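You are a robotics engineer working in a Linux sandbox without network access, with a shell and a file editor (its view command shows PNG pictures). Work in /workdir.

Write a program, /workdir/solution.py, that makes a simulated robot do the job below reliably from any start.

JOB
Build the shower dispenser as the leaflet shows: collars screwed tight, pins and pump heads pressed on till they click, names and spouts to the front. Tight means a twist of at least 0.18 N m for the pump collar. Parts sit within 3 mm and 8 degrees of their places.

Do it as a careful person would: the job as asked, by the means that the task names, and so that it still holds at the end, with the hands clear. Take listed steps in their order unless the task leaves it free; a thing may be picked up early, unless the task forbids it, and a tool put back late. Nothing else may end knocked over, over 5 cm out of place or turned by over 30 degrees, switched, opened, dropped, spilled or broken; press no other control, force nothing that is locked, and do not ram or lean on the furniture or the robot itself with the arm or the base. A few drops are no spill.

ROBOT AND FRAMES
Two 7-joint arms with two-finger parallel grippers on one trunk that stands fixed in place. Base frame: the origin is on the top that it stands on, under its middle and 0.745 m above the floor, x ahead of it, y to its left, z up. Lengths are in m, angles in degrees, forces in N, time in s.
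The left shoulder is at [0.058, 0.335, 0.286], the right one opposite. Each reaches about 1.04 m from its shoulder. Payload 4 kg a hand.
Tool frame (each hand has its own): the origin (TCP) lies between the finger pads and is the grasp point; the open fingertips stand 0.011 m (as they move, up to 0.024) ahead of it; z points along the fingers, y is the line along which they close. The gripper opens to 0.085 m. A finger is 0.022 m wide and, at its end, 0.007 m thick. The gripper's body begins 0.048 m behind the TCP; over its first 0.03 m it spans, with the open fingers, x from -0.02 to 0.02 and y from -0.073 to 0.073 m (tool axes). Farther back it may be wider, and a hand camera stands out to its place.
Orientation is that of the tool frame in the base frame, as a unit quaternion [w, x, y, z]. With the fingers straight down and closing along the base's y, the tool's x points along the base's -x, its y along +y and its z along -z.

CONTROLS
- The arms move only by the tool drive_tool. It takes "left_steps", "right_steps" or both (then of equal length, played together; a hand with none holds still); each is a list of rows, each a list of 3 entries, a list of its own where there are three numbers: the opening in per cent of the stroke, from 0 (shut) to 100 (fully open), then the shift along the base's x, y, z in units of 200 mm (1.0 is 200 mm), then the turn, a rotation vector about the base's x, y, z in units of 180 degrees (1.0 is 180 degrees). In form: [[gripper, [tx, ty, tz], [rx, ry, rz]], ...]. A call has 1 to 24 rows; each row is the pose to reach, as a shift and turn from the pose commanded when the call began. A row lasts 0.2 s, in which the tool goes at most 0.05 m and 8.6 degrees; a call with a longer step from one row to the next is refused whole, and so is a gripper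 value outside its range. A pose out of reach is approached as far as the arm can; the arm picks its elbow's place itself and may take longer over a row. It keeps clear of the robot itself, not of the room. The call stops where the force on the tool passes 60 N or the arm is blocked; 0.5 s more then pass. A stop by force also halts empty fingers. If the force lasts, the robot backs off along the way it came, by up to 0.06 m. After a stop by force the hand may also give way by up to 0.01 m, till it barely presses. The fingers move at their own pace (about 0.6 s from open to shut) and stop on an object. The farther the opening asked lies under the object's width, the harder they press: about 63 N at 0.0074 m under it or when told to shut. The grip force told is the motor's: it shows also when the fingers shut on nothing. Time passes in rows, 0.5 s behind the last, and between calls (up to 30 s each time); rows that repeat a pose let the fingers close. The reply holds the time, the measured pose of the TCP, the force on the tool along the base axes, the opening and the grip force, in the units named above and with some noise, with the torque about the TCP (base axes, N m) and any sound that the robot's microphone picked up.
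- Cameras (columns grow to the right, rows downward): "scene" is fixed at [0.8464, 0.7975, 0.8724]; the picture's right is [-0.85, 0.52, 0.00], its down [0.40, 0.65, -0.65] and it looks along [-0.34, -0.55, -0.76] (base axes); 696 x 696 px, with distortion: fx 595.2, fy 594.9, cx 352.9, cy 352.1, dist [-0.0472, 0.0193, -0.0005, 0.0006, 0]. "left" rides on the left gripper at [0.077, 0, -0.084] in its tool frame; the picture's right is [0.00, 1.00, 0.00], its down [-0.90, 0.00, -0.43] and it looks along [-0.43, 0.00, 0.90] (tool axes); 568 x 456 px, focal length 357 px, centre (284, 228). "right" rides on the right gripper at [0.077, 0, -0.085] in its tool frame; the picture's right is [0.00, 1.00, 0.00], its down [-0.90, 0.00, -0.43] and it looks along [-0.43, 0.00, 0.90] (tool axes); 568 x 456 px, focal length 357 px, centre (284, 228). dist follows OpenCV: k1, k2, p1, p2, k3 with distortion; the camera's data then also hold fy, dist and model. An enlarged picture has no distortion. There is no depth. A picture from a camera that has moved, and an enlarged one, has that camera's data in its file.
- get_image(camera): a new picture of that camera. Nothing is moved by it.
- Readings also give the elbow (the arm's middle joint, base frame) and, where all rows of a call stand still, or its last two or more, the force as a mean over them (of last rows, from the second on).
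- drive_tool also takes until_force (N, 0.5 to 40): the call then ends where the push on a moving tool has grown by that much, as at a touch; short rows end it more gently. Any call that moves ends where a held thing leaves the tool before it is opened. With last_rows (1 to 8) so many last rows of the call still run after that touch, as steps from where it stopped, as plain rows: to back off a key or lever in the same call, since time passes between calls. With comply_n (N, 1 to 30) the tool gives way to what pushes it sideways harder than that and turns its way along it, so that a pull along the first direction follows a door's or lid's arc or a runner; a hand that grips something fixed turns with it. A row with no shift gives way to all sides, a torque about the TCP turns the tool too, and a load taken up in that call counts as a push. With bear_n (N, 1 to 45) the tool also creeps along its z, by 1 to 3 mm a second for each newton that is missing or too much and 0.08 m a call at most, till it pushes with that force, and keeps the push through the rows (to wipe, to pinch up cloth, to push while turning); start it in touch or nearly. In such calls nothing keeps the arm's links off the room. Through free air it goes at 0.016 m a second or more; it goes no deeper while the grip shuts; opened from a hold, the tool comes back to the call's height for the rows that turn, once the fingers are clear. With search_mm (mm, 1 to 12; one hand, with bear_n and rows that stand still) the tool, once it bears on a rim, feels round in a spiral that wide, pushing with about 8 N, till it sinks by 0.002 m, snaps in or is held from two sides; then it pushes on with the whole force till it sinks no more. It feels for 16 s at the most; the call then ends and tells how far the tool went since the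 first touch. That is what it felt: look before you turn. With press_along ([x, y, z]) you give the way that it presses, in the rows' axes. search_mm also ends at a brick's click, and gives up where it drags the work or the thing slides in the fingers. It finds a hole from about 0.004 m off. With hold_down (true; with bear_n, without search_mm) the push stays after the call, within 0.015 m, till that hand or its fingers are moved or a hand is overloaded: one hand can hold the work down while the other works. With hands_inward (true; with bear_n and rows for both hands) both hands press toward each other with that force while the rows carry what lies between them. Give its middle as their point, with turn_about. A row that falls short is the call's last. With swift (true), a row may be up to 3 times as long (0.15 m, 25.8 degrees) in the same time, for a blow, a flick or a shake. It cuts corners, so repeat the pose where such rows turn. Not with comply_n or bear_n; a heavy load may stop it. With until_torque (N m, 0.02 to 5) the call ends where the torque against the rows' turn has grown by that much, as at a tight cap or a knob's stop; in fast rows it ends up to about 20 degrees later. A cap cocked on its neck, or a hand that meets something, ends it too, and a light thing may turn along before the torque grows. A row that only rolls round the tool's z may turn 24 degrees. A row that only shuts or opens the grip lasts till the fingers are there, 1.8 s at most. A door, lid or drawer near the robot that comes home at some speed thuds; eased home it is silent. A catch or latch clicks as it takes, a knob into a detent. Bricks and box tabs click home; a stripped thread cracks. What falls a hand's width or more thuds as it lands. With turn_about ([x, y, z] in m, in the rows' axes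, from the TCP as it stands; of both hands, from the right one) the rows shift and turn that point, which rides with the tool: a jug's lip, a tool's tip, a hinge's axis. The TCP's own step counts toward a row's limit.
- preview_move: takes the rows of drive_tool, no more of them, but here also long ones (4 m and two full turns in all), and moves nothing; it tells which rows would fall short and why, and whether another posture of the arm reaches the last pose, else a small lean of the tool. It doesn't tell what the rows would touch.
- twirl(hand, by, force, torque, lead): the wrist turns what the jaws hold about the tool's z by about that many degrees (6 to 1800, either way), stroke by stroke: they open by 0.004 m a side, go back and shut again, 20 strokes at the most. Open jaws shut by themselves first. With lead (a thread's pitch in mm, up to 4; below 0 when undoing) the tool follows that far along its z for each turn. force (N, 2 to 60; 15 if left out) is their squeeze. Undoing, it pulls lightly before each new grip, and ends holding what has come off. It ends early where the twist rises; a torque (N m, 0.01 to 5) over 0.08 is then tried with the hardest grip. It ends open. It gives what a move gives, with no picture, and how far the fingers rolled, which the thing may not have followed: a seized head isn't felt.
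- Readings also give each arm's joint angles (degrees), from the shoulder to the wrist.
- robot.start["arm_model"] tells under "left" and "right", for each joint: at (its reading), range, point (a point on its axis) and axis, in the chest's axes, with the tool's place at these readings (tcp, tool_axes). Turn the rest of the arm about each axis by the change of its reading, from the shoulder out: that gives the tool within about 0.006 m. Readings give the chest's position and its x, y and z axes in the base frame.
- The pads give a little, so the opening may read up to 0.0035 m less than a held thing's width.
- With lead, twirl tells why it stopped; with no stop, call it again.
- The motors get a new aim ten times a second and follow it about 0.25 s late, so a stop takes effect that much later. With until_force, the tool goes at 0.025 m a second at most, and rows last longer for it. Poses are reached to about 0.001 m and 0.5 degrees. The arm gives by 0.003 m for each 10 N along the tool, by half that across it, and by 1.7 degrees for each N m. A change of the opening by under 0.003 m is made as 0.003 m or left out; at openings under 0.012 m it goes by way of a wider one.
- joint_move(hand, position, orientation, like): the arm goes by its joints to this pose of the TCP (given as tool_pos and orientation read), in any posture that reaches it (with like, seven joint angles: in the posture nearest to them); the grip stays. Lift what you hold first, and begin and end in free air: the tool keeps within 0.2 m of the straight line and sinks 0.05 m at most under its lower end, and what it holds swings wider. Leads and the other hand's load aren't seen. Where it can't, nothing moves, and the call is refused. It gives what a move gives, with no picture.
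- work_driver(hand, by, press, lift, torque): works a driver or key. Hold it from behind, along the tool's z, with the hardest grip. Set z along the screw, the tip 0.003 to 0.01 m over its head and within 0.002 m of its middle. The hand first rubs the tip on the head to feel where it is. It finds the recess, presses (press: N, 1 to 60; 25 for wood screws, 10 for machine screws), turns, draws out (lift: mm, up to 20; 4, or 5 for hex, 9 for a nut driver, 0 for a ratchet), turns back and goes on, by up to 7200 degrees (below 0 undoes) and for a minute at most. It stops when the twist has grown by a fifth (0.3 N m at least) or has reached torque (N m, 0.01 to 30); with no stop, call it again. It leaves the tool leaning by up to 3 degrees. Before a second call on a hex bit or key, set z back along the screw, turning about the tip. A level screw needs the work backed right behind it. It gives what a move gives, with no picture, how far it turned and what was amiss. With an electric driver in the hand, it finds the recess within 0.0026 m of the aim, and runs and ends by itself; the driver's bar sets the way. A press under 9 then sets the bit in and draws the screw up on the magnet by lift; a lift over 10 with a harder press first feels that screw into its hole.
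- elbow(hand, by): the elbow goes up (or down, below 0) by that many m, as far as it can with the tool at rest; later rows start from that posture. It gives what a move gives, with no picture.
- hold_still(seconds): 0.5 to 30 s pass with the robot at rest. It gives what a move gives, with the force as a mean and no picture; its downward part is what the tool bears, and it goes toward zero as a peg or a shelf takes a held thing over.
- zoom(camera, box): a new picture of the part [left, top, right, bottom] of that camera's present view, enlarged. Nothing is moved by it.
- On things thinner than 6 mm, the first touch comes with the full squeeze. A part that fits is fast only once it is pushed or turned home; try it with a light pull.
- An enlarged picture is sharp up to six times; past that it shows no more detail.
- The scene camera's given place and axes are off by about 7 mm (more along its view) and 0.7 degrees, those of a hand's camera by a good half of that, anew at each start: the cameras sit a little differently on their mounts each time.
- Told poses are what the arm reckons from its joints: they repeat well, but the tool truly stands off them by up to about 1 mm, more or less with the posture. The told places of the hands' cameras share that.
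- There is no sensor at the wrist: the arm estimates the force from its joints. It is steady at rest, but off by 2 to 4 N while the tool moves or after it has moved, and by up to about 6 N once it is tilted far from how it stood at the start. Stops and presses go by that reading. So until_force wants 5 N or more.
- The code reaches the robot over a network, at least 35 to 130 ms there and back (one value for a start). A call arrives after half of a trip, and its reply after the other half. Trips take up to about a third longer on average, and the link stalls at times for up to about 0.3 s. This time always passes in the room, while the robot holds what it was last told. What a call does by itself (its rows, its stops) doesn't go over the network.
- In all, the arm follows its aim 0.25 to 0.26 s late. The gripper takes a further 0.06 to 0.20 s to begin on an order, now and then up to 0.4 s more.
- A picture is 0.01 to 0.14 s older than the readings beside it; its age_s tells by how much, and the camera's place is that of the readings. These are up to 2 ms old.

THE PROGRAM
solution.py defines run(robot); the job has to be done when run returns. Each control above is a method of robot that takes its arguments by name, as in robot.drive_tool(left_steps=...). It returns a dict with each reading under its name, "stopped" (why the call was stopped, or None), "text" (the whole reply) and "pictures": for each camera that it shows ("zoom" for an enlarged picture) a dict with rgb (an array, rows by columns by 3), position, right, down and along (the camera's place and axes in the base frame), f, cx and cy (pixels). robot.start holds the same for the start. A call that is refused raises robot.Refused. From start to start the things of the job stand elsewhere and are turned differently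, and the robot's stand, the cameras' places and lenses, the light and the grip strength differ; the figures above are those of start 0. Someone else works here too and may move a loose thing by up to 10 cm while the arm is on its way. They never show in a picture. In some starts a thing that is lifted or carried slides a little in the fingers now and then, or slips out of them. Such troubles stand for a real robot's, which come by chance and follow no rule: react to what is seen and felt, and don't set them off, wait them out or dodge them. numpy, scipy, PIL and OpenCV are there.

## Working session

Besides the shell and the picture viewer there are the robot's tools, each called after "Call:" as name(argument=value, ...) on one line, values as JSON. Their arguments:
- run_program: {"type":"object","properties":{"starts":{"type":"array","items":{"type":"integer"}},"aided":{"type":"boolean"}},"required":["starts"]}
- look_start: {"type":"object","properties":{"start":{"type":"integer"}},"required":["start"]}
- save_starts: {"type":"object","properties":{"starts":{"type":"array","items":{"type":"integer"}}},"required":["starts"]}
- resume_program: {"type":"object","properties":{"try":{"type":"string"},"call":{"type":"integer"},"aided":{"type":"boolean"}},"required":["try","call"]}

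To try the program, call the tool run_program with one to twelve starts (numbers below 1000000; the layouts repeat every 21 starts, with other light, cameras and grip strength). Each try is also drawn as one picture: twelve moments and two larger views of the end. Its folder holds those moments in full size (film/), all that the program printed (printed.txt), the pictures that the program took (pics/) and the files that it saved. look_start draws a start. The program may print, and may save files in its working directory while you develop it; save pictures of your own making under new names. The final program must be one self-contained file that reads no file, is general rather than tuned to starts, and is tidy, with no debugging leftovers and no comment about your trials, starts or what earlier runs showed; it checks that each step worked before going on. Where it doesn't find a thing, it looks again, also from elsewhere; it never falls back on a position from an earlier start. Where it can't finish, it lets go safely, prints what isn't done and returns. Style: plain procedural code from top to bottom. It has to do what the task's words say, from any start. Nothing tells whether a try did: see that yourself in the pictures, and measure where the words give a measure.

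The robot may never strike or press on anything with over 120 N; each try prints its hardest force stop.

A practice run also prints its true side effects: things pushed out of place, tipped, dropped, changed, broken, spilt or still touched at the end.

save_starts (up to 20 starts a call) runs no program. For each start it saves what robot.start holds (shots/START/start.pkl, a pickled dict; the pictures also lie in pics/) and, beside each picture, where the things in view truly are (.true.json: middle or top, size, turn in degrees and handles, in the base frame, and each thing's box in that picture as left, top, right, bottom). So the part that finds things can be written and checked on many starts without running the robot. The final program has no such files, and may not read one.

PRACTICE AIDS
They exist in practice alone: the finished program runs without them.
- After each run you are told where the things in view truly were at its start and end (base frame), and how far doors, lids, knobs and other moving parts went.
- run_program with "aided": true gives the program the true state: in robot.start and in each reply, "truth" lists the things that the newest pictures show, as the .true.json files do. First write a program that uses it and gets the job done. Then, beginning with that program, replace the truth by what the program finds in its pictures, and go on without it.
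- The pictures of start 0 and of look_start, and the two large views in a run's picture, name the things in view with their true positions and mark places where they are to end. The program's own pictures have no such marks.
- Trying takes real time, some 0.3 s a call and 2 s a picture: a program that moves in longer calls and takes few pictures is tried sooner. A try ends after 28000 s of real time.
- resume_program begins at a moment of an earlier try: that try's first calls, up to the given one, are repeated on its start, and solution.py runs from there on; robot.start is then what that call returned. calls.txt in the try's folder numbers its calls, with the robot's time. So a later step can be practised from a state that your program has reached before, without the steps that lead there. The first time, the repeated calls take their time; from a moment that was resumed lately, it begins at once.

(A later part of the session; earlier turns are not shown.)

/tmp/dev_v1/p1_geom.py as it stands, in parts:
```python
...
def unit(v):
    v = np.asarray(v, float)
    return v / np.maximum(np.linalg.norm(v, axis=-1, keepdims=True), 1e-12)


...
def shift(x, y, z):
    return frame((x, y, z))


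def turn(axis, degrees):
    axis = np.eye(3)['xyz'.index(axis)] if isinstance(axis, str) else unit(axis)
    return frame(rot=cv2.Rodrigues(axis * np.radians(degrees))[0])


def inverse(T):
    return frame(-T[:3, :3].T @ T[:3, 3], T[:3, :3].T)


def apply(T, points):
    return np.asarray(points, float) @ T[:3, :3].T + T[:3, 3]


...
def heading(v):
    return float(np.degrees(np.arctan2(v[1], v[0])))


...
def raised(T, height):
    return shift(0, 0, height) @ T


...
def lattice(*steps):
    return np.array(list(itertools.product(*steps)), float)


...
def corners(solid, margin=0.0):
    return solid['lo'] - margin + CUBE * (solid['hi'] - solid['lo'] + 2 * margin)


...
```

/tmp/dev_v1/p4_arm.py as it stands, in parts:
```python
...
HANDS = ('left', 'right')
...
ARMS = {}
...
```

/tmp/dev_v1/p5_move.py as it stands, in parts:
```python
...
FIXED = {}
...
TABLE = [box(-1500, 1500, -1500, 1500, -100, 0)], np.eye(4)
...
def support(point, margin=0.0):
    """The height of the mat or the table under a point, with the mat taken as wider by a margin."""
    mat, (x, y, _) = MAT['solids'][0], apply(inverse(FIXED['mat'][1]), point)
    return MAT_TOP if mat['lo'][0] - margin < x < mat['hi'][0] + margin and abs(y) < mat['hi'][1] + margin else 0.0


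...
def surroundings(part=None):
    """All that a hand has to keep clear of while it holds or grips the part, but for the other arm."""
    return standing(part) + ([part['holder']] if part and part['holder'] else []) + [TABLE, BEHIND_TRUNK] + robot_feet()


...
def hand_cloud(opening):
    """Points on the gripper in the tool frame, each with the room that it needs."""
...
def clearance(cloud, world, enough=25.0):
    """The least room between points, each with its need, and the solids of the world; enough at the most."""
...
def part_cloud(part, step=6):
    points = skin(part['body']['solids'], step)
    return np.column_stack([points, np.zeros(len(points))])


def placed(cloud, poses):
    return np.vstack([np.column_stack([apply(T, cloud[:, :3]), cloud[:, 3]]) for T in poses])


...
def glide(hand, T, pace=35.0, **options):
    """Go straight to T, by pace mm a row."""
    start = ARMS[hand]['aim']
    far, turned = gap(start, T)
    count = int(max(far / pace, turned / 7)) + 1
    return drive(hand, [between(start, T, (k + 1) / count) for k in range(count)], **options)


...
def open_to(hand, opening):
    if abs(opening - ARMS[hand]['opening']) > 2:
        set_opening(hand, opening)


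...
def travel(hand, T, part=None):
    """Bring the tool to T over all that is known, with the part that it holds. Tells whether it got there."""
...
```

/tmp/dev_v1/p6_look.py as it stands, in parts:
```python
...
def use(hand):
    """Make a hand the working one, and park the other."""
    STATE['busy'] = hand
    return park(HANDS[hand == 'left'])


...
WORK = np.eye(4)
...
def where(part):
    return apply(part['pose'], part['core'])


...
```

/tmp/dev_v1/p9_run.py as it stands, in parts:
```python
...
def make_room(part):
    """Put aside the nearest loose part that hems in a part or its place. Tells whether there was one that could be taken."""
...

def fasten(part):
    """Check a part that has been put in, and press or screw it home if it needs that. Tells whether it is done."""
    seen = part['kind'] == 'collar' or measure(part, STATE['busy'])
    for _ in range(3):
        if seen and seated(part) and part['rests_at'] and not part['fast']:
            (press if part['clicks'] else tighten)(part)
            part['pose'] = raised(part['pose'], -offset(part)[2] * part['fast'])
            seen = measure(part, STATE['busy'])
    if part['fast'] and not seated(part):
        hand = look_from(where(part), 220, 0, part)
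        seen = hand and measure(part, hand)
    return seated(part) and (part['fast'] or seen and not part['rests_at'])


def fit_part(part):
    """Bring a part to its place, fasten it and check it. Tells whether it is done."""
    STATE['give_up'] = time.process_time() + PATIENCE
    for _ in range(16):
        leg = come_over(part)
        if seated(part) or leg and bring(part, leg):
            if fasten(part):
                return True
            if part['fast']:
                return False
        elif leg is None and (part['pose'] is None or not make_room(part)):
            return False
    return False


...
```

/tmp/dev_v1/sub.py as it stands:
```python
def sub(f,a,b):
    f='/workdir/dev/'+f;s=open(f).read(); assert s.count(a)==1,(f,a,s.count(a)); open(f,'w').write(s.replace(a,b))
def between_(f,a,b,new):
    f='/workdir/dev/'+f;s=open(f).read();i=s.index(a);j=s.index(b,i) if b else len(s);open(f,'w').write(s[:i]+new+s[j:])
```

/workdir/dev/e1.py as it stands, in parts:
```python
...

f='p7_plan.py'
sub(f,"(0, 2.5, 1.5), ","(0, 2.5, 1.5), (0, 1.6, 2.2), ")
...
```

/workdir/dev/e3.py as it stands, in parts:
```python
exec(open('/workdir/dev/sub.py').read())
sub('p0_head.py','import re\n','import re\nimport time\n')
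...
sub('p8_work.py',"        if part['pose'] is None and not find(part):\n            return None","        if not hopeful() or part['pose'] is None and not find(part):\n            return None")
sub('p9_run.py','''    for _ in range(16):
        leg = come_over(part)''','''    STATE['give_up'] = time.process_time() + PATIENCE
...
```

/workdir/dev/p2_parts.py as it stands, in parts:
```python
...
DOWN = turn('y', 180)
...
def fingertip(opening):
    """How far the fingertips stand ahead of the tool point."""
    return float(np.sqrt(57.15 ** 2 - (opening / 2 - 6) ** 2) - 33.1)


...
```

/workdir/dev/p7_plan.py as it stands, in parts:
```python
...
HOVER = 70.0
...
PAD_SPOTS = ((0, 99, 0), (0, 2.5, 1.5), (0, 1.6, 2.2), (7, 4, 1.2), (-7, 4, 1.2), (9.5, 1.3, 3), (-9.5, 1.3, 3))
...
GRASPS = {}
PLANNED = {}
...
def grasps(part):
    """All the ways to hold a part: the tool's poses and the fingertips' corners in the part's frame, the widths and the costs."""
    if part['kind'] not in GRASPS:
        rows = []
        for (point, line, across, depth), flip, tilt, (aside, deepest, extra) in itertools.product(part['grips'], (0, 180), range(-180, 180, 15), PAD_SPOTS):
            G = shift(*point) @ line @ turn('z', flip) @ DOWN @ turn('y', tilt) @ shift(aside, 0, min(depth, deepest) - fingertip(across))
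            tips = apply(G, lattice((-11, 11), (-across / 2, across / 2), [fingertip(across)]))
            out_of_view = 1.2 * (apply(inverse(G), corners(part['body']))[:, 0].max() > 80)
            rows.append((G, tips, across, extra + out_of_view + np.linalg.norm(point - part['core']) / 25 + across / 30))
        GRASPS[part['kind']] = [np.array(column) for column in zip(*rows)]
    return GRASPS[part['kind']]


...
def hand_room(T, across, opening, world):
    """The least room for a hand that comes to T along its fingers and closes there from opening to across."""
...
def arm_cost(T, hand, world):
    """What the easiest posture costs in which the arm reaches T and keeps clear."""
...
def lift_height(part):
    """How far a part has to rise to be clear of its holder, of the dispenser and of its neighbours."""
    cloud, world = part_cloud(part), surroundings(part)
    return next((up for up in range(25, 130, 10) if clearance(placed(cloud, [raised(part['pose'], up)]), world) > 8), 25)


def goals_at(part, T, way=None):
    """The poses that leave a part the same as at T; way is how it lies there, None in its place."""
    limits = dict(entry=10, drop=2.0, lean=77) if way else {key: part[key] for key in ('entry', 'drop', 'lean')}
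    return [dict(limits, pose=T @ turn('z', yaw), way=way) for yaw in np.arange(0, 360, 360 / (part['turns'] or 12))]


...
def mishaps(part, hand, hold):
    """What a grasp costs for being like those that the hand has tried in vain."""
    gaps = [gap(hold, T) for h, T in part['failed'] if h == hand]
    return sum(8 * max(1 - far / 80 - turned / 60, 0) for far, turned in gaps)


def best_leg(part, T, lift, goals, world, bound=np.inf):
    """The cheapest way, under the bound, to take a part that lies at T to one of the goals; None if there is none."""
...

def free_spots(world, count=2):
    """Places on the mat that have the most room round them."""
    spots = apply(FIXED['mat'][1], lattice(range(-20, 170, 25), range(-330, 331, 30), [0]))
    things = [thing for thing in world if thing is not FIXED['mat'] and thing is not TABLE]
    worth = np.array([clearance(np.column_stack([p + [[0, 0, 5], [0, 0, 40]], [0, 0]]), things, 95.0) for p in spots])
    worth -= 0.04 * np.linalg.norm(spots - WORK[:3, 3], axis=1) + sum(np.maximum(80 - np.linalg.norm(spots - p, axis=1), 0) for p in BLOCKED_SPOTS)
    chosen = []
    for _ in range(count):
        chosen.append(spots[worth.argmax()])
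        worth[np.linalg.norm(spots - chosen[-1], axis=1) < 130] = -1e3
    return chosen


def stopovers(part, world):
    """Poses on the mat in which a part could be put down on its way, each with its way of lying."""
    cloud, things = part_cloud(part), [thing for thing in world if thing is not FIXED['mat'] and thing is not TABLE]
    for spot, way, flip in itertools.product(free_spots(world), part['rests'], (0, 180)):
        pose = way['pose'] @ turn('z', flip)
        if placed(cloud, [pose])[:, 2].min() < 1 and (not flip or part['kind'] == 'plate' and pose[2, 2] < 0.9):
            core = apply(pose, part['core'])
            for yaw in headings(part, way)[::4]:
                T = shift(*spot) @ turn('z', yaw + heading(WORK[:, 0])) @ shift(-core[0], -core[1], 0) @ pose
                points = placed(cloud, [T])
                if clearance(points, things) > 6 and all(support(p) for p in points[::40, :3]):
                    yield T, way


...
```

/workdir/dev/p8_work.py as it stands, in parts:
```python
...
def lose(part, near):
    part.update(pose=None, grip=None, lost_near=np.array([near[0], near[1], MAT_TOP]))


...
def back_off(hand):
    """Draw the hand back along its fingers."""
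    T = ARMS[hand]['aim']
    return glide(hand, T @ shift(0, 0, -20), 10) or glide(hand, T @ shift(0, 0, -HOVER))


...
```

```bash
cd /workdir && cp -r dev /tmp/dev_v3 && cat > /tmp/e8.py <<'EOF'
exec(open('/workdir/dev/sub.py').read())
between_('p7_plan.py',"        for (point, line, across, depth), flip, tilt, (aside","        GRASPS[part['kind']] = ","""        for (point, line, across, depth), flip, tilt, (aside, deepest, extra) in itertools.product(part['grips'], (0, 180), range(-180, 180, 15), PAD_SPOTS):
            for roll in (0, -8, 8) if part['turns'] == 2 and across > 30 and not aside else (0,):
                G = shift(*point) @ line @ turn('z', flip) @ DOWN @ turn('y', tilt) @ turn('x', roll) @ shift(aside, 0, min(depth, deepest) - fingertip(across))
                tips = apply(G, lattice((-11, 11), (-across / 2, across / 2), [fingertip(across)]))
                out_of_view = 1.2 * (apply(inverse(G), corners(part['body']))[:, 0].max() > 80)
                rows.append((G, tips, across, extra + abs(roll) + out_of_view + np.linalg.norm(point - part['core']) / 25 + across / 30))
""")
sub('p7_plan.py',"""the widths and the costs.\"\"\"
""","""the widths and the costs.

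    A long part may also be held a little askew, by two opposite edges, as when it leans on something.
    \"\"\"
""")
sub('p7_plan.py',"""def free_spots(world, count=2):""","""def upstanding(world):
    return [thing for thing in world if thing is not FIXED['mat'] and thing is not TABLE]


def free_spots(world, count=2):""")
sub('p7_plan.py',"""    things = [thing for thing in world if thing is not FIXED['mat'] and thing is not TABLE]
""","""    things = upstanding(world)
""")
sub('p7_plan.py',"part_cloud(part), [thing for thing in world if thing is not FIXED['mat'] and thing is not TABLE]","part_cloud(part), upstanding(world)")
open('/workdir/dev/p7_plan.py','a').write('''

def pushes(part):
    """Ways to push a part that cannot be gripped to where it can: the hand, its pose with the fingers shut behind the part, and the shift."""
    PLANNED.clear()
    world, pose, core = surroundings(part), part['pose'], where(part)
    goals = [goal for T, way in stopovers(part, world) for goal in goals_at(part, T, way)]
    if best_leg(part, pose, lift_height(part), goals, world):
        return
    cloud, things = placed(part_cloud(part, 4), [pose]), upstanding(world)
    for far, bearing in itertools.product((25, 50, 90), range(0, 360, 15)):
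        facing = shift(core[0], core[1], 0) @ turn('z', bearing + heading(WORK[:, 0]))
        moves = [shift(*k * facing[:3, 0]) for k in np.linspace(0, far + 4, far // 6)]
        if clearance(placed(cloud, moves), things) < min(clearance(cloud, things), 0) - 1:
            continue
        ahead = apply(inverse(facing), cloud[:, :3])
        ahead = ahead[np.abs(ahead[:, 1]) < 7]
        for z, flip in itertools.product(np.arange(support(core, 20) + 1.2, ahead[:, 2].max() - 2.5, 4)[:5], (0, 180)):
            T = facing @ shift(ahead[ahead[:, 2] > z, 0].min() - 15, 0, z + fingertip(0)) @ turn('z', flip) @ DOWN
            if hand_room(T, 0, 0, world + [(part['body']['solids'], pose)]) > 0.5 and clearance(placed(hand_cloud(0), [M @ T for M in moves]), world) > 0.5:
                cost, hand = min((mishaps(part, h, T) + max(arm_cost(U, h, world) for U in (raised(T, HOVER), T, moves[-1] @ T)), h) for h in HANDS)
                if cost < 7:
                    if best_leg(part, shift(*0.8 * far * facing[:3, 0]) @ pose, 25, goals, world):
                        yield hand, T, moves[-1]
                    break
''')
sub('p9_run.py','''def fasten(part):''','''def shove(part):
    """Push a part that cannot be gripped where it lies to a freer place. Tells whether that was tried."""
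    for hand, T, move in itertools.islice(pushes(part), 3):
        part['failed'].append((hand, T))
        open_to(hand, 0)
        if use(hand) and travel(hand, raised(T, HOVER)):
            glide(hand, raised(T, 20), 15, until_force=8) or glide(hand, T, 4, until_force=7) or glide(hand, move @ T, 4, until_force=8)
            glide(hand, shift(*-5 * unit(move[:3, 3])) @ ARMS[hand]['aim'])
            back_off(hand)
            lose(part, apply(move, where(part)))
            return True
    return False


def fasten(part):''')
sub('p9_run.py',"not make_room(part)):","not shove(part) and not make_room(part)):")
EOF
python /tmp/e8.py; grep -l FAILED runs/0[12]*/log.txt runs/03*/log.txt | while read f; do echo $f $(grep FAILED $f | cut -c1-120); done; grep -c "SLIP" /dev/null; for r in 021 023 024 027 030 032; do python dev/sm.py $r; done | tr ' ' '\n' | grep SLIP | sed -E 's/@.*//; s/_(green|blue|orange)//; s/(green|blue|orange|first|second)_//' | sort | uniq -c
```

```text
runs/017_start0/log.txt 497 771.6 FAILED collar of the green bottle W[ -0.5 -62.4 98.4 0.7 -0.1 -90.4]
runs/017_start1/log.txt 859 1635.9 FAILED collar of the blue bottle W[-0.4 60.9 97.7 0.4 0.4 -0.1]
runs/017_start2/log.txt 157 230.1 FAILED drip grid W[218.8 -36.2 5.8 165.8 89.8 166. ]
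runs/017_start3/log.txt 142 203.8 FAILED drip grid W[58.2 11.2 0.2 -0.2 -0.3 -0.2]
runs/017_start4/log.txt 643 910.2 FAILED orange name plate None
runs/017_start5/log.txt 112 161.6 FAILED drip grid W[ 62.1 -10.2 -1.4 -0.1 -0.1 179.8]
runs/018_start8/log.txt 853 1395.9 FAILED first pin W[ 153. 5.4 11.3 -180. -0. -120. ]
runs/020_start1/log.txt 881 1325.0 FAILED pump of the orange bottle None 1621 2778.6 FAILED collar of the blue bottle W[ 67.9 -62.8 46.6 -178.1 88.5 91.8]
runs/020_start10/log.txt 567 878.7 FAILED blue name plate None 2023 3340.5 FAILED head of the green bottle W[ -22.6 -305.7 18.3 180. 0.2 180. ] 2346 3687.1 FAILED head of the orange bottle W[ 54. 193. 13.5 -90. -0.2 -0. ]
runs/020_start11/log.txt 1230 2165.2 FAILED second pin W[ 0.5 -103. 107.3 -0.7 -0.9 150. ] 2057 3830.4 FAILED collar of the green bottle None
runs/020_start13/log.txt 211 264.7 FAILED blue name plate W[130.3 -85.7 2.3 96. -89.9 -95. ] 415 559.8 FAILED first pin W[ 0.2 -100.2 94.3 0.2 0.1 -0. ] 750 1106.8 FAILED pump of the green bottle None log('=====',p['name']);r=_fp(p);log('done' if r else 'FAILED',p['name'],_s(p['pose']));return r
runs/020_start14/log.txt 207 408.9 FAILED drip grid W[ 29.9 -1.1 34.1 166.1 78.3 165.3] 694 1565.9 FAILED green name plate W[ 42.2 -258.6 2. 0.1 -0.2 -117.5] 1354 2516.5 FAILED blue name plate W[ -38.4 -323.4 4.1 -72.2 89.8 -72.2] 2134 3718.9 FAILED locking bar W[164.7 -2.1 9.1 -0.1 -0.1 177.8] 2277 3927.2 FAILED second pin None 2371 4084.0 FAILED pump of the green bottle W[ -9.6 155.2 11.4 -0.4 83.3 165.6]
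runs/020_start18/log.txt 160 247.9 FAILED drip grid W[ 120.7 -27.2 18.8 -113.6 89.9 68.9] 482 785.5 FAILED green name plate None 528 835.2 FAILED orange name plate W[ 145.7 -155.7 2. 131.4 -89.9 -155.3] 574 886.5 FAILED blue name plate W[ 168. -229.8 16.7 -180. -61.6 173.8] 690 1062.7 FAILED orange bottle None 790 1265.1 FAILED locking bar W[ 2.9 6.4 115.2 -178.3 0.4 179.6] 1510 3348.0 FAILED first pin None 1825 4245.2 FAILED second pin W[ -5.2 -107.5 102.2 7.7 1.5 150.5] 2529 5591.0 FAILED collar of the green bottle None 3434 7056.8 FAILED collar of the blue bottle W[146.6 -3. 15.6 -22.5 89.8 37.5]
runs/020_start2/log.txt 232 279.9 FAILED blue name plate W[ 117.4 -83.8 2.9 -138.4 -89.9 152.6] 391 543.0 FAILED blue bottle W[-116.8 30.2 69.1 177.8 10.2 -175.3] 1243 1936.1 FAILED head of the orange bottle W[ 1.1 -234.8 18.8 -179.9 -0.1 180. ]
runs/020_start20/log.txt 2076 3807.2 FAILED collar of the blue bottle W[ 59.8 28.2 44.7 -179.3 82.6 90.7]
runs/020_start3/log.txt 721 910.0 FAILED green name plate W[ 86.3 -193.4 -0.2 168.5 89.5 47.8] 756 959.7 FAILED orange name plate W[ 124.9 -49.9 2.8 123.2 -89.7 -123.2] 1795 2807.4 FAILED pump of the blue bottle None
runs/020_start5/log.txt 532 639.6 FAILED blue name plate W[ 34.2 -323.6 1.6 -147.8 89.9 -147.8] 785 1016.8 FAILED locking bar W[116.8 -0.5 -0.5 0.1 -0.1 179.5] 2170 3607.5 FAILED collar of the orange bottle W[ 70.6 -70.2 45.9 -178.6 82.3 91.6]
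runs/020_start7/log.txt 259 386.5 FAILED green name plate W[ 80. -195.4 29.6 -180. -0. 0.3] 1313 2127.5 FAILED pump of the orange bottle None 1709 2998.9 FAILED head of the green bottle W[112.2 64.9 12.8 89.9 -0.1 -86.7]
runs/020_start8/log.txt 228 280.4 FAILED blue name plate W[ 148.7 -170.4 29.5 180. 0.1 -2.7] 1108 1807.1 FAILED pump of the green bottle None 1449 2462.1 FAILED pump of the blue bottle None
runs/021_start5/log.txt 941 1269.6 FAILED green bottle W[ 35.9 -367.2 20.2 84.7 89.8 144.7]
runs/022_start12/log.txt 721 1187.8 FAILED second pin None
runs/022_start16/log.txt 436 567.1 FAILED locking bar W[113.2 -0.2 9.2 179.1 -11.8 179.7]
runs/022_start17/log.txt 573 836.0 FAILED locking bar W[ 178.9 2.2 12. -176.3 0.5 10.7] 700 1027.6 FAILED second pin None
runs/022_start19/log.txt 351 791.9 FAILED drip trough W[ 112.5 -180.9 89.8 90. -0. -180. ] 373 1163.9 FAILED green name plate W[ 168.3 -334.2 -0.2 0. -0.1 -1. ] 400 1827.3 FAILED orange name plate W[ 248.2 -227.8 -12.2 0. 0. -11.2] 440 2912.4 FAILED blue name plate W[ 222.1 -312.2 -12.2 0. -0.1 -13.4] 455 3216.5 FAILED green bottle W[ -41.1 -235.4 -0.2 -0.1 0. 104.8] 465 3331.7 FAILED orange bottle W[ -36.8 -337.8 11.3 1.6 60.7 165.9] 484 3851.7 FAILED blue bottle W[ -35.6 -167.4 -0.2 -0.1 0.1 89.4] 527 4564.1 FAILED locking bar W[156.2 6.1 9.9 0. 0.1 179.5] 573 5349.3 FAILED first pin W[183.6 271.8 22.9 0. -0. -0.5]
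runs/022_start5/log.txt 776 1179.2 FAILED pump of the orange bottle W[-122.1 203.1 -1.6 0.9 85.6 98.8]
runs/022_start6/log.txt 215 608.2 FAILED drip grid W[ 15.1 -149.7 86. 90.2 0. 90. ] 250 1284.2 FAILED green name plate W[ 170.5 -339.4 -0.4 0. 0.2 0.1] 276 1820.8 FAILED orange name plate W[ 170.3 -174.4 -0.4 -0. 0.1 0.3] 311 2718.8 FAILED blue name plate W[ 170.5 -257. -0.4 -0. 0.2 0. ] 320 2952.4 FAILED green bottle W[ -55.1 -246.5 0.2 0.2 0.1 62. ] 322 3008.8 FAILED orange bottle W[ -47. -409.6 10.2 -109.6 89.7 178.8]
runs/022_start9/log.txt 736 1159.8 FAILED pump of the green bottle W[ 1. -67. 112.7 1.2 -0.1 -0. ] 738 1201.5 FAILED pump of the orange bottle W[-32.6 254.3 97. -0. -0.2 -0.4] 744 1336.7 FAILED pump of the blue bottle W[-32.4 172.8 96.9 -0.2 -0.3 -0.4]
runs/024_start55/log.txt 1711 2460.2 FAILED collar of the green bottle W[ 33.5 -210.6 -1.2 0. 0. 0. ]
runs/027_start100/log.txt 1160 2228.9 FAILED head of the blue bottle None
runs/027_start61/log.txt 1352 2634.8 FAILED head of the blue bottle None
runs/027_start65/log.txt 848 1332.9 FAILED head of the orange bottle W[ 1.4 0.5 134.9 -1.5 0.7 -0.8]
runs/032_start80/log.txt 876 1499.5 FAILED locking bar W[123.7 -1. 5.6 -0.1 -19. 0. ]
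0
      2 SLIP:bottle
      2 SLIP:drip_grid
      3 SLIP:drip_trough
      1 SLIP:head
      3 SLIP:locking_bar
      5 SLIP:pin
      6 SLIP:plate
      2 SLIP:pump
```

```bash
cd /workdir; ls; wc -l dev/p*.py
```

```text
dev
leaf.png
m.png
m1.png
ov.py
ov1.png
ov2.png
ov3.png
pics
rect.py
runs
shots
solution.py
start0
     9 dev/p0_head.py
   211 dev/p1_geom.py
   149 dev/p2_parts.py
   164 dev/p3_fit.py
   135 dev/p3b_search.py
   113 dev/p4_arm.py
   244 dev/p5_move.py
   433 dev/p6_look.py
   230 dev/p7_plan.py
   470 dev/p8_work.py
   116 dev/p9_run.py
    12 dev/pm.py
  2286 total
```

```bash
cd /workdir; cat dev/p7_plan.py; cat dev/p9_run.py
```

```text
# ---------------------------------------------------------------- planning

HOVER = 70.0
LET_GO = 4.5
PAD_SPOTS = ((0, 99, 0), (0, 2.5, 1.5), (0, 1.6, 2.2), (7, 4, 1.2), (-7, 4, 1.2), (9.5, 1.3, 3), (-9.5, 1.3, 3))
PARKED_ARM = [rod(55, 0, 720)]
GRASPS = {}
PLANNED = {}
BLOCKED_SPOTS = []


def grasps(part):
    """All the ways to hold a part: the tool's poses and the fingertips' corners in the part's frame, the widths and the costs.

    A long part may also be held a little askew, by two opposite edges, as when it leans on something.
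    """
    if part['kind'] not in GRASPS:
        rows = []
        for (point, line, across, depth), flip, tilt, (aside, deepest, extra) in itertools.product(part['grips'], (0, 180), range(-180, 180, 15), PAD_SPOTS):
            for roll in (0, -8, 8) if part['turns'] == 2 and across > 30 and not aside else (0,):
                G = shift(*point) @ line @ turn('z', flip) @ DOWN @ turn('y', tilt) @ turn('x', roll) @ shift(aside, 0, min(depth, deepest) - fingertip(across))
                tips = apply(G, lattice((-11, 11), (-across / 2, across / 2), [fingertip(across)]))
                out_of_view = 1.2 * (apply(inverse(G), corners(part['body']))[:, 0].max() > 80)
                rows.append((G, tips, across, extra + abs(roll) + out_of_view + np.linalg.norm(point - part['core']) / 25 + across / 30))
        GRASPS[part['kind']] = [np.array(column) for column in zip(*rows)]
    return GRASPS[part['kind']]


def once(function, T, *arguments):
    """Work a thing out for a tool pose only once while a plan is made."""
    key = (function, (T[:3].round(2) + 0.0).tobytes()) + tuple(a for a in arguments if isinstance(a, (str, float)))
    if key not in PLANNED:
        PLANNED[key] = function(T, *arguments)
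    return PLANNED[key]


def hand_room(T, across, opening, world):
    """The least room for a hand that comes to T along its fingers and closes there from opening to across."""
    there = np.vstack([hand_cloud(opening), hand_cloud(across + 2)[::2]])
    least = clearance(placed(there, [T]), world, 5.0)
    if least < 0:
        return least
    return min(least, clearance(placed(hand_cloud(opening)[::2], [T @ shift(0, 0, -back) for back in (12, 35, HOVER)]), world, 5.0))


def way_in(T, across, world):
    """How wide to open for a grasp, and what the lack of room costs; None where there is no room."""
    options = []
    for spare in (16, 10, 6):
        least = hand_room(T, across, across + spare, world)
        if least > 0.35:
            options.append((1.5 / (0.5 + least) + 8 / spare, across + spare))
        if least > 0.9 or least < -6:
            break
    return min(options, default=None)


def release_height(T, across, drop, world):
    """How far over the pose T the hand has room to let go; None where that is more than drop."""
    height = 0.0
    while height <= drop:
        least = hand_room(raised(T, height), across, across + LET_GO, world)
        if least > 0.45:
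            return height
        height += max(0.8 - least, 0.7)
    return None


def arm_cost(T, hand, world):
    """What the easiest posture costs in which the arm reaches T and keeps clear."""
    other = [(PARKED_ARM, shift(*ARMS[HANDS[hand == 'left']]['shoulder'][:2], 0))]
    for q, cost in itertools.islice(zip(*postures(hand, T)), 8):
        if clearance(arm_cloud(hand, q), world + other, 1.0) > 0:
            return cost + 0.3 * np.abs(q - joints(hand)).max() / 90
    return np.inf


def lift_height(part):
    """How far a part has to rise to be clear of its holder, of the dispenser and of its neighbours."""
    cloud, world = part_cloud(part), surroundings(part)
    return next((up for up in range(25, 130, 10) if clearance(placed(cloud, [raised(part['pose'], up)]), world) > 8), 25)


def goals_at(part, T, way=None):
    """The poses that leave a part the same as at T; way is how it lies there, None in its place."""
    limits = dict(entry=10, drop=2.0, lean=77) if way else {key: part[key] for key in ('entry', 'drop', 'lean')}
    return [dict(limits, pose=T @ turn('z', yaw), way=way) for yaw in np.arange(0, 360, 360 / (part['turns'] or 12))]


def landing(part, hand, G, across, goal, world):
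    """What it costs to put a part that is held by G at a goal, and how high over it to let go."""
    T = goal['pose'] @ G
    height = once(release_height, T, float(across), float(goal['drop']), world)
    if height is None or part['clicks'] and not goal['way'] and apply(G, [0, 0, fingertip(across)])[0] > 25:
        return np.inf, None
    return height / 8 + max(once(arm_cost, raised(T, up), hand, world) for up in (0, goal['entry'] + 35)), height


def mishaps(part, hand, hold):
    """What a grasp costs for being like those that the hand has tried in vain."""
    gaps = [gap(hold, T) for h, T in part['failed'] if h == hand]
    return sum(8 * max(1 - far / 80 - turned / 60, 0) for far, turned in gaps)


def best_leg(part, T, lift, goals, world, bound=np.inf):
    """The cheapest way, under the bound, to take a part that lies at T to one of the goals; None if there is none."""
    if not goals:
        return None
    G, tips, across, price = grasps(part)
    upward = T[2, :3] @ G[:, :3, :3]
    usable = np.flatnonzero((upward[:, 2] < -0.22) & (np.abs(upward[:, 1]) < 0.6)
                            & (apply(T, tips)[..., 2].min(1) > support(apply(T, part['core'])) + 0.3))
    ends = np.array([goal['pose'][2, :3] for goal in goals]) @ G[usable, :3, :3]
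    leans = [np.degrees(np.arccos(np.clip(-z, -1, 1))) for z in (upward[usable, 2:], ends[..., 2])]
    plain = price[usable, None] + sum(lean / 20 + (lean / 45) ** 2 for lean in leans)
    plain[(leans[1] > goals[0]['lean']) | (np.abs(ends[..., 1]) > 0.15)] = np.inf
    best, with_part = None, world + [(part['body']['solids'], T)]
    for row, column in zip(*np.unravel_index(np.argsort(plain, axis=None), plain.shape)):
        i, goal = usable[row], goals[column]
        if plain[row, column] + 0.8 >= bound:
            break
        hold = T @ G[i]
        opening = once(way_in, hold, float(across[i]), with_part)
        for hand in HANDS * (opening is not None):
            cost = plain[row, column] + opening[0] + (hand != STATE['busy']) + mishaps(part, hand, hold)
            if cost < bound:
                cost += max(once(arm_cost, pose, hand, world) for pose in (hold, hold @ shift(0, 0, -HOVER), raised(hold, lift)))
            if cost < bound:
                more, height = landing(part, hand, G[i], across[i], goal, world)
                if cost + more < bound:
                    bound = cost + more
                    best = dict(cost=bound, hand=hand, G=G[i], across=across[i], opening=opening[1], goal=goal, height=height)
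    return best


def upstanding(world):
    return [thing for thing in world if thing is not FIXED['mat'] and thing is not TABLE]


def free_spots(world, count=2):
    """Places on the mat that have the most room round them."""
    spots = apply(FIXED['mat'][1], lattice(range(-20, 170, 25), range(-330, 331, 30), [0]))
    things = upstanding(world)
    worth = np.array([clearance(np.column_stack([p + [[0, 0, 5], [0, 0, 40]], [0, 0]]), things, 95.0) for p in spots])
    worth -= 0.04 * np.linalg.norm(spots - WORK[:3, 3], axis=1) + sum(np.maximum(80 - np.linalg.norm(spots - p, axis=1), 0) for p in BLOCKED_SPOTS)
    chosen = []
    for _ in range(count):
        chosen.append(spots[worth.argmax()])
        worth[np.linalg.norm(spots - chosen[-1], axis=1) < 130] = -1e3
    return chosen


def stopovers(part, world):
    """Poses on the mat in which a part could be put down on its way, each with its way of lying."""
    cloud, things = part_cloud(part), upstanding(world)
    for spot, way, flip in itertools.product(free_spots(world), part['rests'], (0, 180)):
        pose = way['pose'] @ turn('z', flip)
        if placed(cloud, [pose])[:, 2].min() < 1 and (not flip or part['kind'] == 'plate' and pose[2, 2] < 0.9):
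            core = apply(pose, part['core'])
            for yaw in headings(part, way)[::4]:
                T = shift(*spot) @ turn('z', yaw + heading(WORK[:, 0])) @ shift(-core[0], -core[1], 0) @ pose
                points = placed(cloud, [T])
                if clearance(points, things) > 6 and all(support(p) for p in points[::40, :3]):
                    yield T, way


def due(part):
    """Whether a part is the next in the leaflet's order."""
    return part is next(p for p in PARTS if not p['done'])


def by_stopover(part, lift, stops, goals, world, bound):
    """The first leg of the cheapest way, under the bound, that leads over one of the stops to one of the goals; None if there is none."""
    best = None
    for T, way in stops:
        leg = best_leg(part, part['pose'], lift, goals_at(part, T, way), world, bound - 3)
        onward = leg and best_leg(part, T, 25, goals, world, min(bound - leg['cost'], 30))
        if onward:
            best, bound = leg, leg['cost'] + onward['cost'] - 1.2
    return best


def plan(part, earlier=None):
    """The next leg of a part's way: straight to its place, or else to a stopover from which it can go on.

    A part whose turn has not come goes to a stopover. The stopover of an earlier plan is kept while it serves.
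    """
    PLANNED.clear()
    world, goals, lift = surroundings(part), goals_at(part, WORK @ part['place']), lift_height(part)
    if earlier and earlier['goal']['way']:
        best = best_leg(part, part['pose'], lift, goals_at(part, earlier['goal']['pose'], earlier['goal']['way']), world, earlier['cost'] + 3)
        if best:
            return best
    best = best_leg(part, part['pose'], lift, goals, world) if due(part) else None
    if best and best['cost'] < 16:
        return best
    stops = list(stopovers(part, world))
    if not best and not best_leg(part, part['pose'], lift, [goal for T, way in stops for goal in goals_at(part, T, way)], world):
        return None
    for _ in range(3):
        best = by_stopover(part, lift, stops, goals, world, best['cost'] - 8 if best else np.inf) or best
        if best:
            break
        goals = [goal for T, way in stops if best_leg(part, T, 25, goals, world, 17) for goal in goals_at(part, T, way)]
    return best


def pushes(part):
    """Ways to push a part that cannot be gripped to where it can: the hand, its pose with the fingers shut behind the part, and the shift."""
    PLANNED.clear()
    world, pose, core = surroundings(part), part['pose'], where(part)
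    goals = [goal for T, way in stopovers(part, world) for goal in goals_at(part, T, way)]
    if best_leg(part, pose, lift_height(part), goals, world):
        return
    cloud, things = placed(part_cloud(part, 4), [pose]), upstanding(world)
    for far, bearing in itertools.product((25, 50, 90), range(0, 360, 15)):
        facing = shift(core[0], core[1], 0) @ turn('z', bearing + heading(WORK[:, 0]))
        moves = [shift(*k * facing[:3, 0]) for k in np.linspace(0, far + 4, far // 6)]
        if clearance(placed(cloud, moves), things) < min(clearance(cloud, things), 0) - 1:
            continue
        ahead = apply(inverse(facing), cloud[:, :3])
        ahead = ahead[np.abs(ahead[:, 1]) < 7]
        for z, flip in itertools.product(np.arange(support(core, 20) + 1.2, ahead[:, 2].max() - 2.5, 4)[:5], (0, 180)):
            T = facing @ shift(ahead[ahead[:, 2] > z, 0].min() - 15, 0, z + fingertip(0)) @ turn('z', flip) @ DOWN
            if hand_room(T, 0, 0, world + [(part['body']['solids'], pose)]) > 0.5 and clearance(placed(hand_cloud(0), [M @ T for M in moves]), world) > 0.5:
                cost, hand = min((mishaps(part, h, T) + max(arm_cost(U, h, world) for U in (raised(T, HOVER), T, moves[-1] @ T)), h) for h in HANDS)
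                if cost < 7:
                    if best_leg(part, shift(*0.8 * far * facing[:3, 0]) @ pose, 25, goals, world):
                        yield hand, T, moves[-1]
                    break
# ---------------------------------------------------------------- the job

PATIENCE = 900.0


def bring(part, leg):
    """Take a part along a leg of its way. Tells whether that has put it into the dispenser."""
    if not take(part, leg):
        return False
    if put(part, leg):
        return not leg['goal']['way']
    hand, goal = leg['hand'], leg['goal']
    near = tool(hand)[:3, 3]
    if holding(part, leg):
        glide(hand, raised(ARMS[hand]['aim'], 25 - near[2]), 4, until_force=6)
        let_go(part, leg)
    elif not goal['way'] and np.linalg.norm((tool(hand) @ part['grip'] - goal['pose'])[:2, 3]) < 10:
        let_go(part, leg)
        put_down(part, None, goal['pose'])
        if measure(part, hand, SURE):
            return True
    lose(part, near)
    return False


def make_room(part):
    """Put aside the nearest loose part that hems in a part or its place. Tells whether there was one that could be taken."""
    cloud = placed(part_cloud(part), [part['pose'], WORK @ part['place']])
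    loose = [p for p in PARTS if p is not part and not p['done'] and p['pose'] is not None and p['rest'] and not p['rest']['by_holder']]
    for apart, other in sorted(((clearance(cloud, [(p['body']['solids'], p['pose'])], 70.0), p) for p in loose), key=first):
        leg = apart < 70 and come_over(other)
        if leg:
            bring(other, leg)
            return True
    return False


def shove(part):
    """Push a part that cannot be gripped where it lies to a freer place. Tells whether that was tried."""
    for hand, T, move in itertools.islice(pushes(part), 3):
        part['failed'].append((hand, T))
        open_to(hand, 0)
        if use(hand) and travel(hand, raised(T, HOVER)):
            glide(hand, raised(T, 20), 15, until_force=8) or glide(hand, T, 4, until_force=7) or glide(hand, move @ T, 4, until_force=8)
            glide(hand, shift(*-5 * unit(move[:3, 3])) @ ARMS[hand]['aim'])
            back_off(hand)
            lose(part, apply(move, where(part)))
            return True
    return False


def fasten(part):
    """Check a part that has been put in, and press or screw it home if it needs that. Tells whether it is done."""
    seen = part['kind'] == 'collar' or measure(part, STATE['busy'])
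    for _ in range(3):
        if seen and seated(part) and part['rests_at'] and not part['fast']:
            (press if part['clicks'] else tighten)(part)
            part['pose'] = raised(part['pose'], -offset(part)[2] * part['fast'])
            seen = measure(part, STATE['busy'])
    if part['fast'] and not seated(part):
        hand = look_from(where(part), 220, 0, part)
        seen = hand and measure(part, hand)
    return seated(part) and (part['fast'] or seen and not part['rests_at'])


def fit_part(part):
    """Bring a part to its place, fasten it and check it. Tells whether it is done."""
    STATE['give_up'] = time.process_time() + PATIENCE
    for _ in range(16):
        leg = come_over(part)
        if seated(part) or leg and bring(part, leg):
            if fasten(part):
                return True
            if part['fast']:
                return False
        elif leg is None and (part['pose'] is None or not shove(part) and not make_room(part)):
            return False
    return False


def get_ready(robot):
    """Raise the arms, set the cameras right and find the dispenser and the parts. Tells whether that worked."""
    STATE.update(robot=robot, reply=robot.start, steady=False, busy='left', clicks=0, bumps=0, give_up=time.process_time() + PATIENCE)
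    read_arms(robot.start)
    LENSES.update({name: as_view(picture, name) for name, picture in robot.start['pictures'].items()})
    PARTS[:] = kit()
    for hand in HANDS:
        glide(hand, raised(tool(hand), 430 - tool(hand)[2, 3]))
    for hand in HANDS:
        park(hand)
        calibrate(hand)
    if not find_workplace():
        return False
    survey(PARTS)
    for part in PARTS:
        if part['pose'] is None:
            find(part)
    tubes = [dict(new_part('empty tube', 'tube', 'wood'), done=True) for part in PARTS if part['kind'] == 'pin' and not part['holder']]
    PARTS.extend(tubes)
    survey(tubes)
    return True


def run(robot):
    try:
        if get_ready(robot):
            for part in PARTS:
                part['done'] = part['done'] or fit_part(part)
                if not part['done']:
                    break
    except robot.Refused as trouble:
        print('Stopped:', trouble)
    for hand in HANDS:
        park(hand)
    missing = [part['name'] for part in PARTS if not part['done']]
    print('Not done: ' + ', '.join(missing) if missing else 'The dispenser is built.')
```

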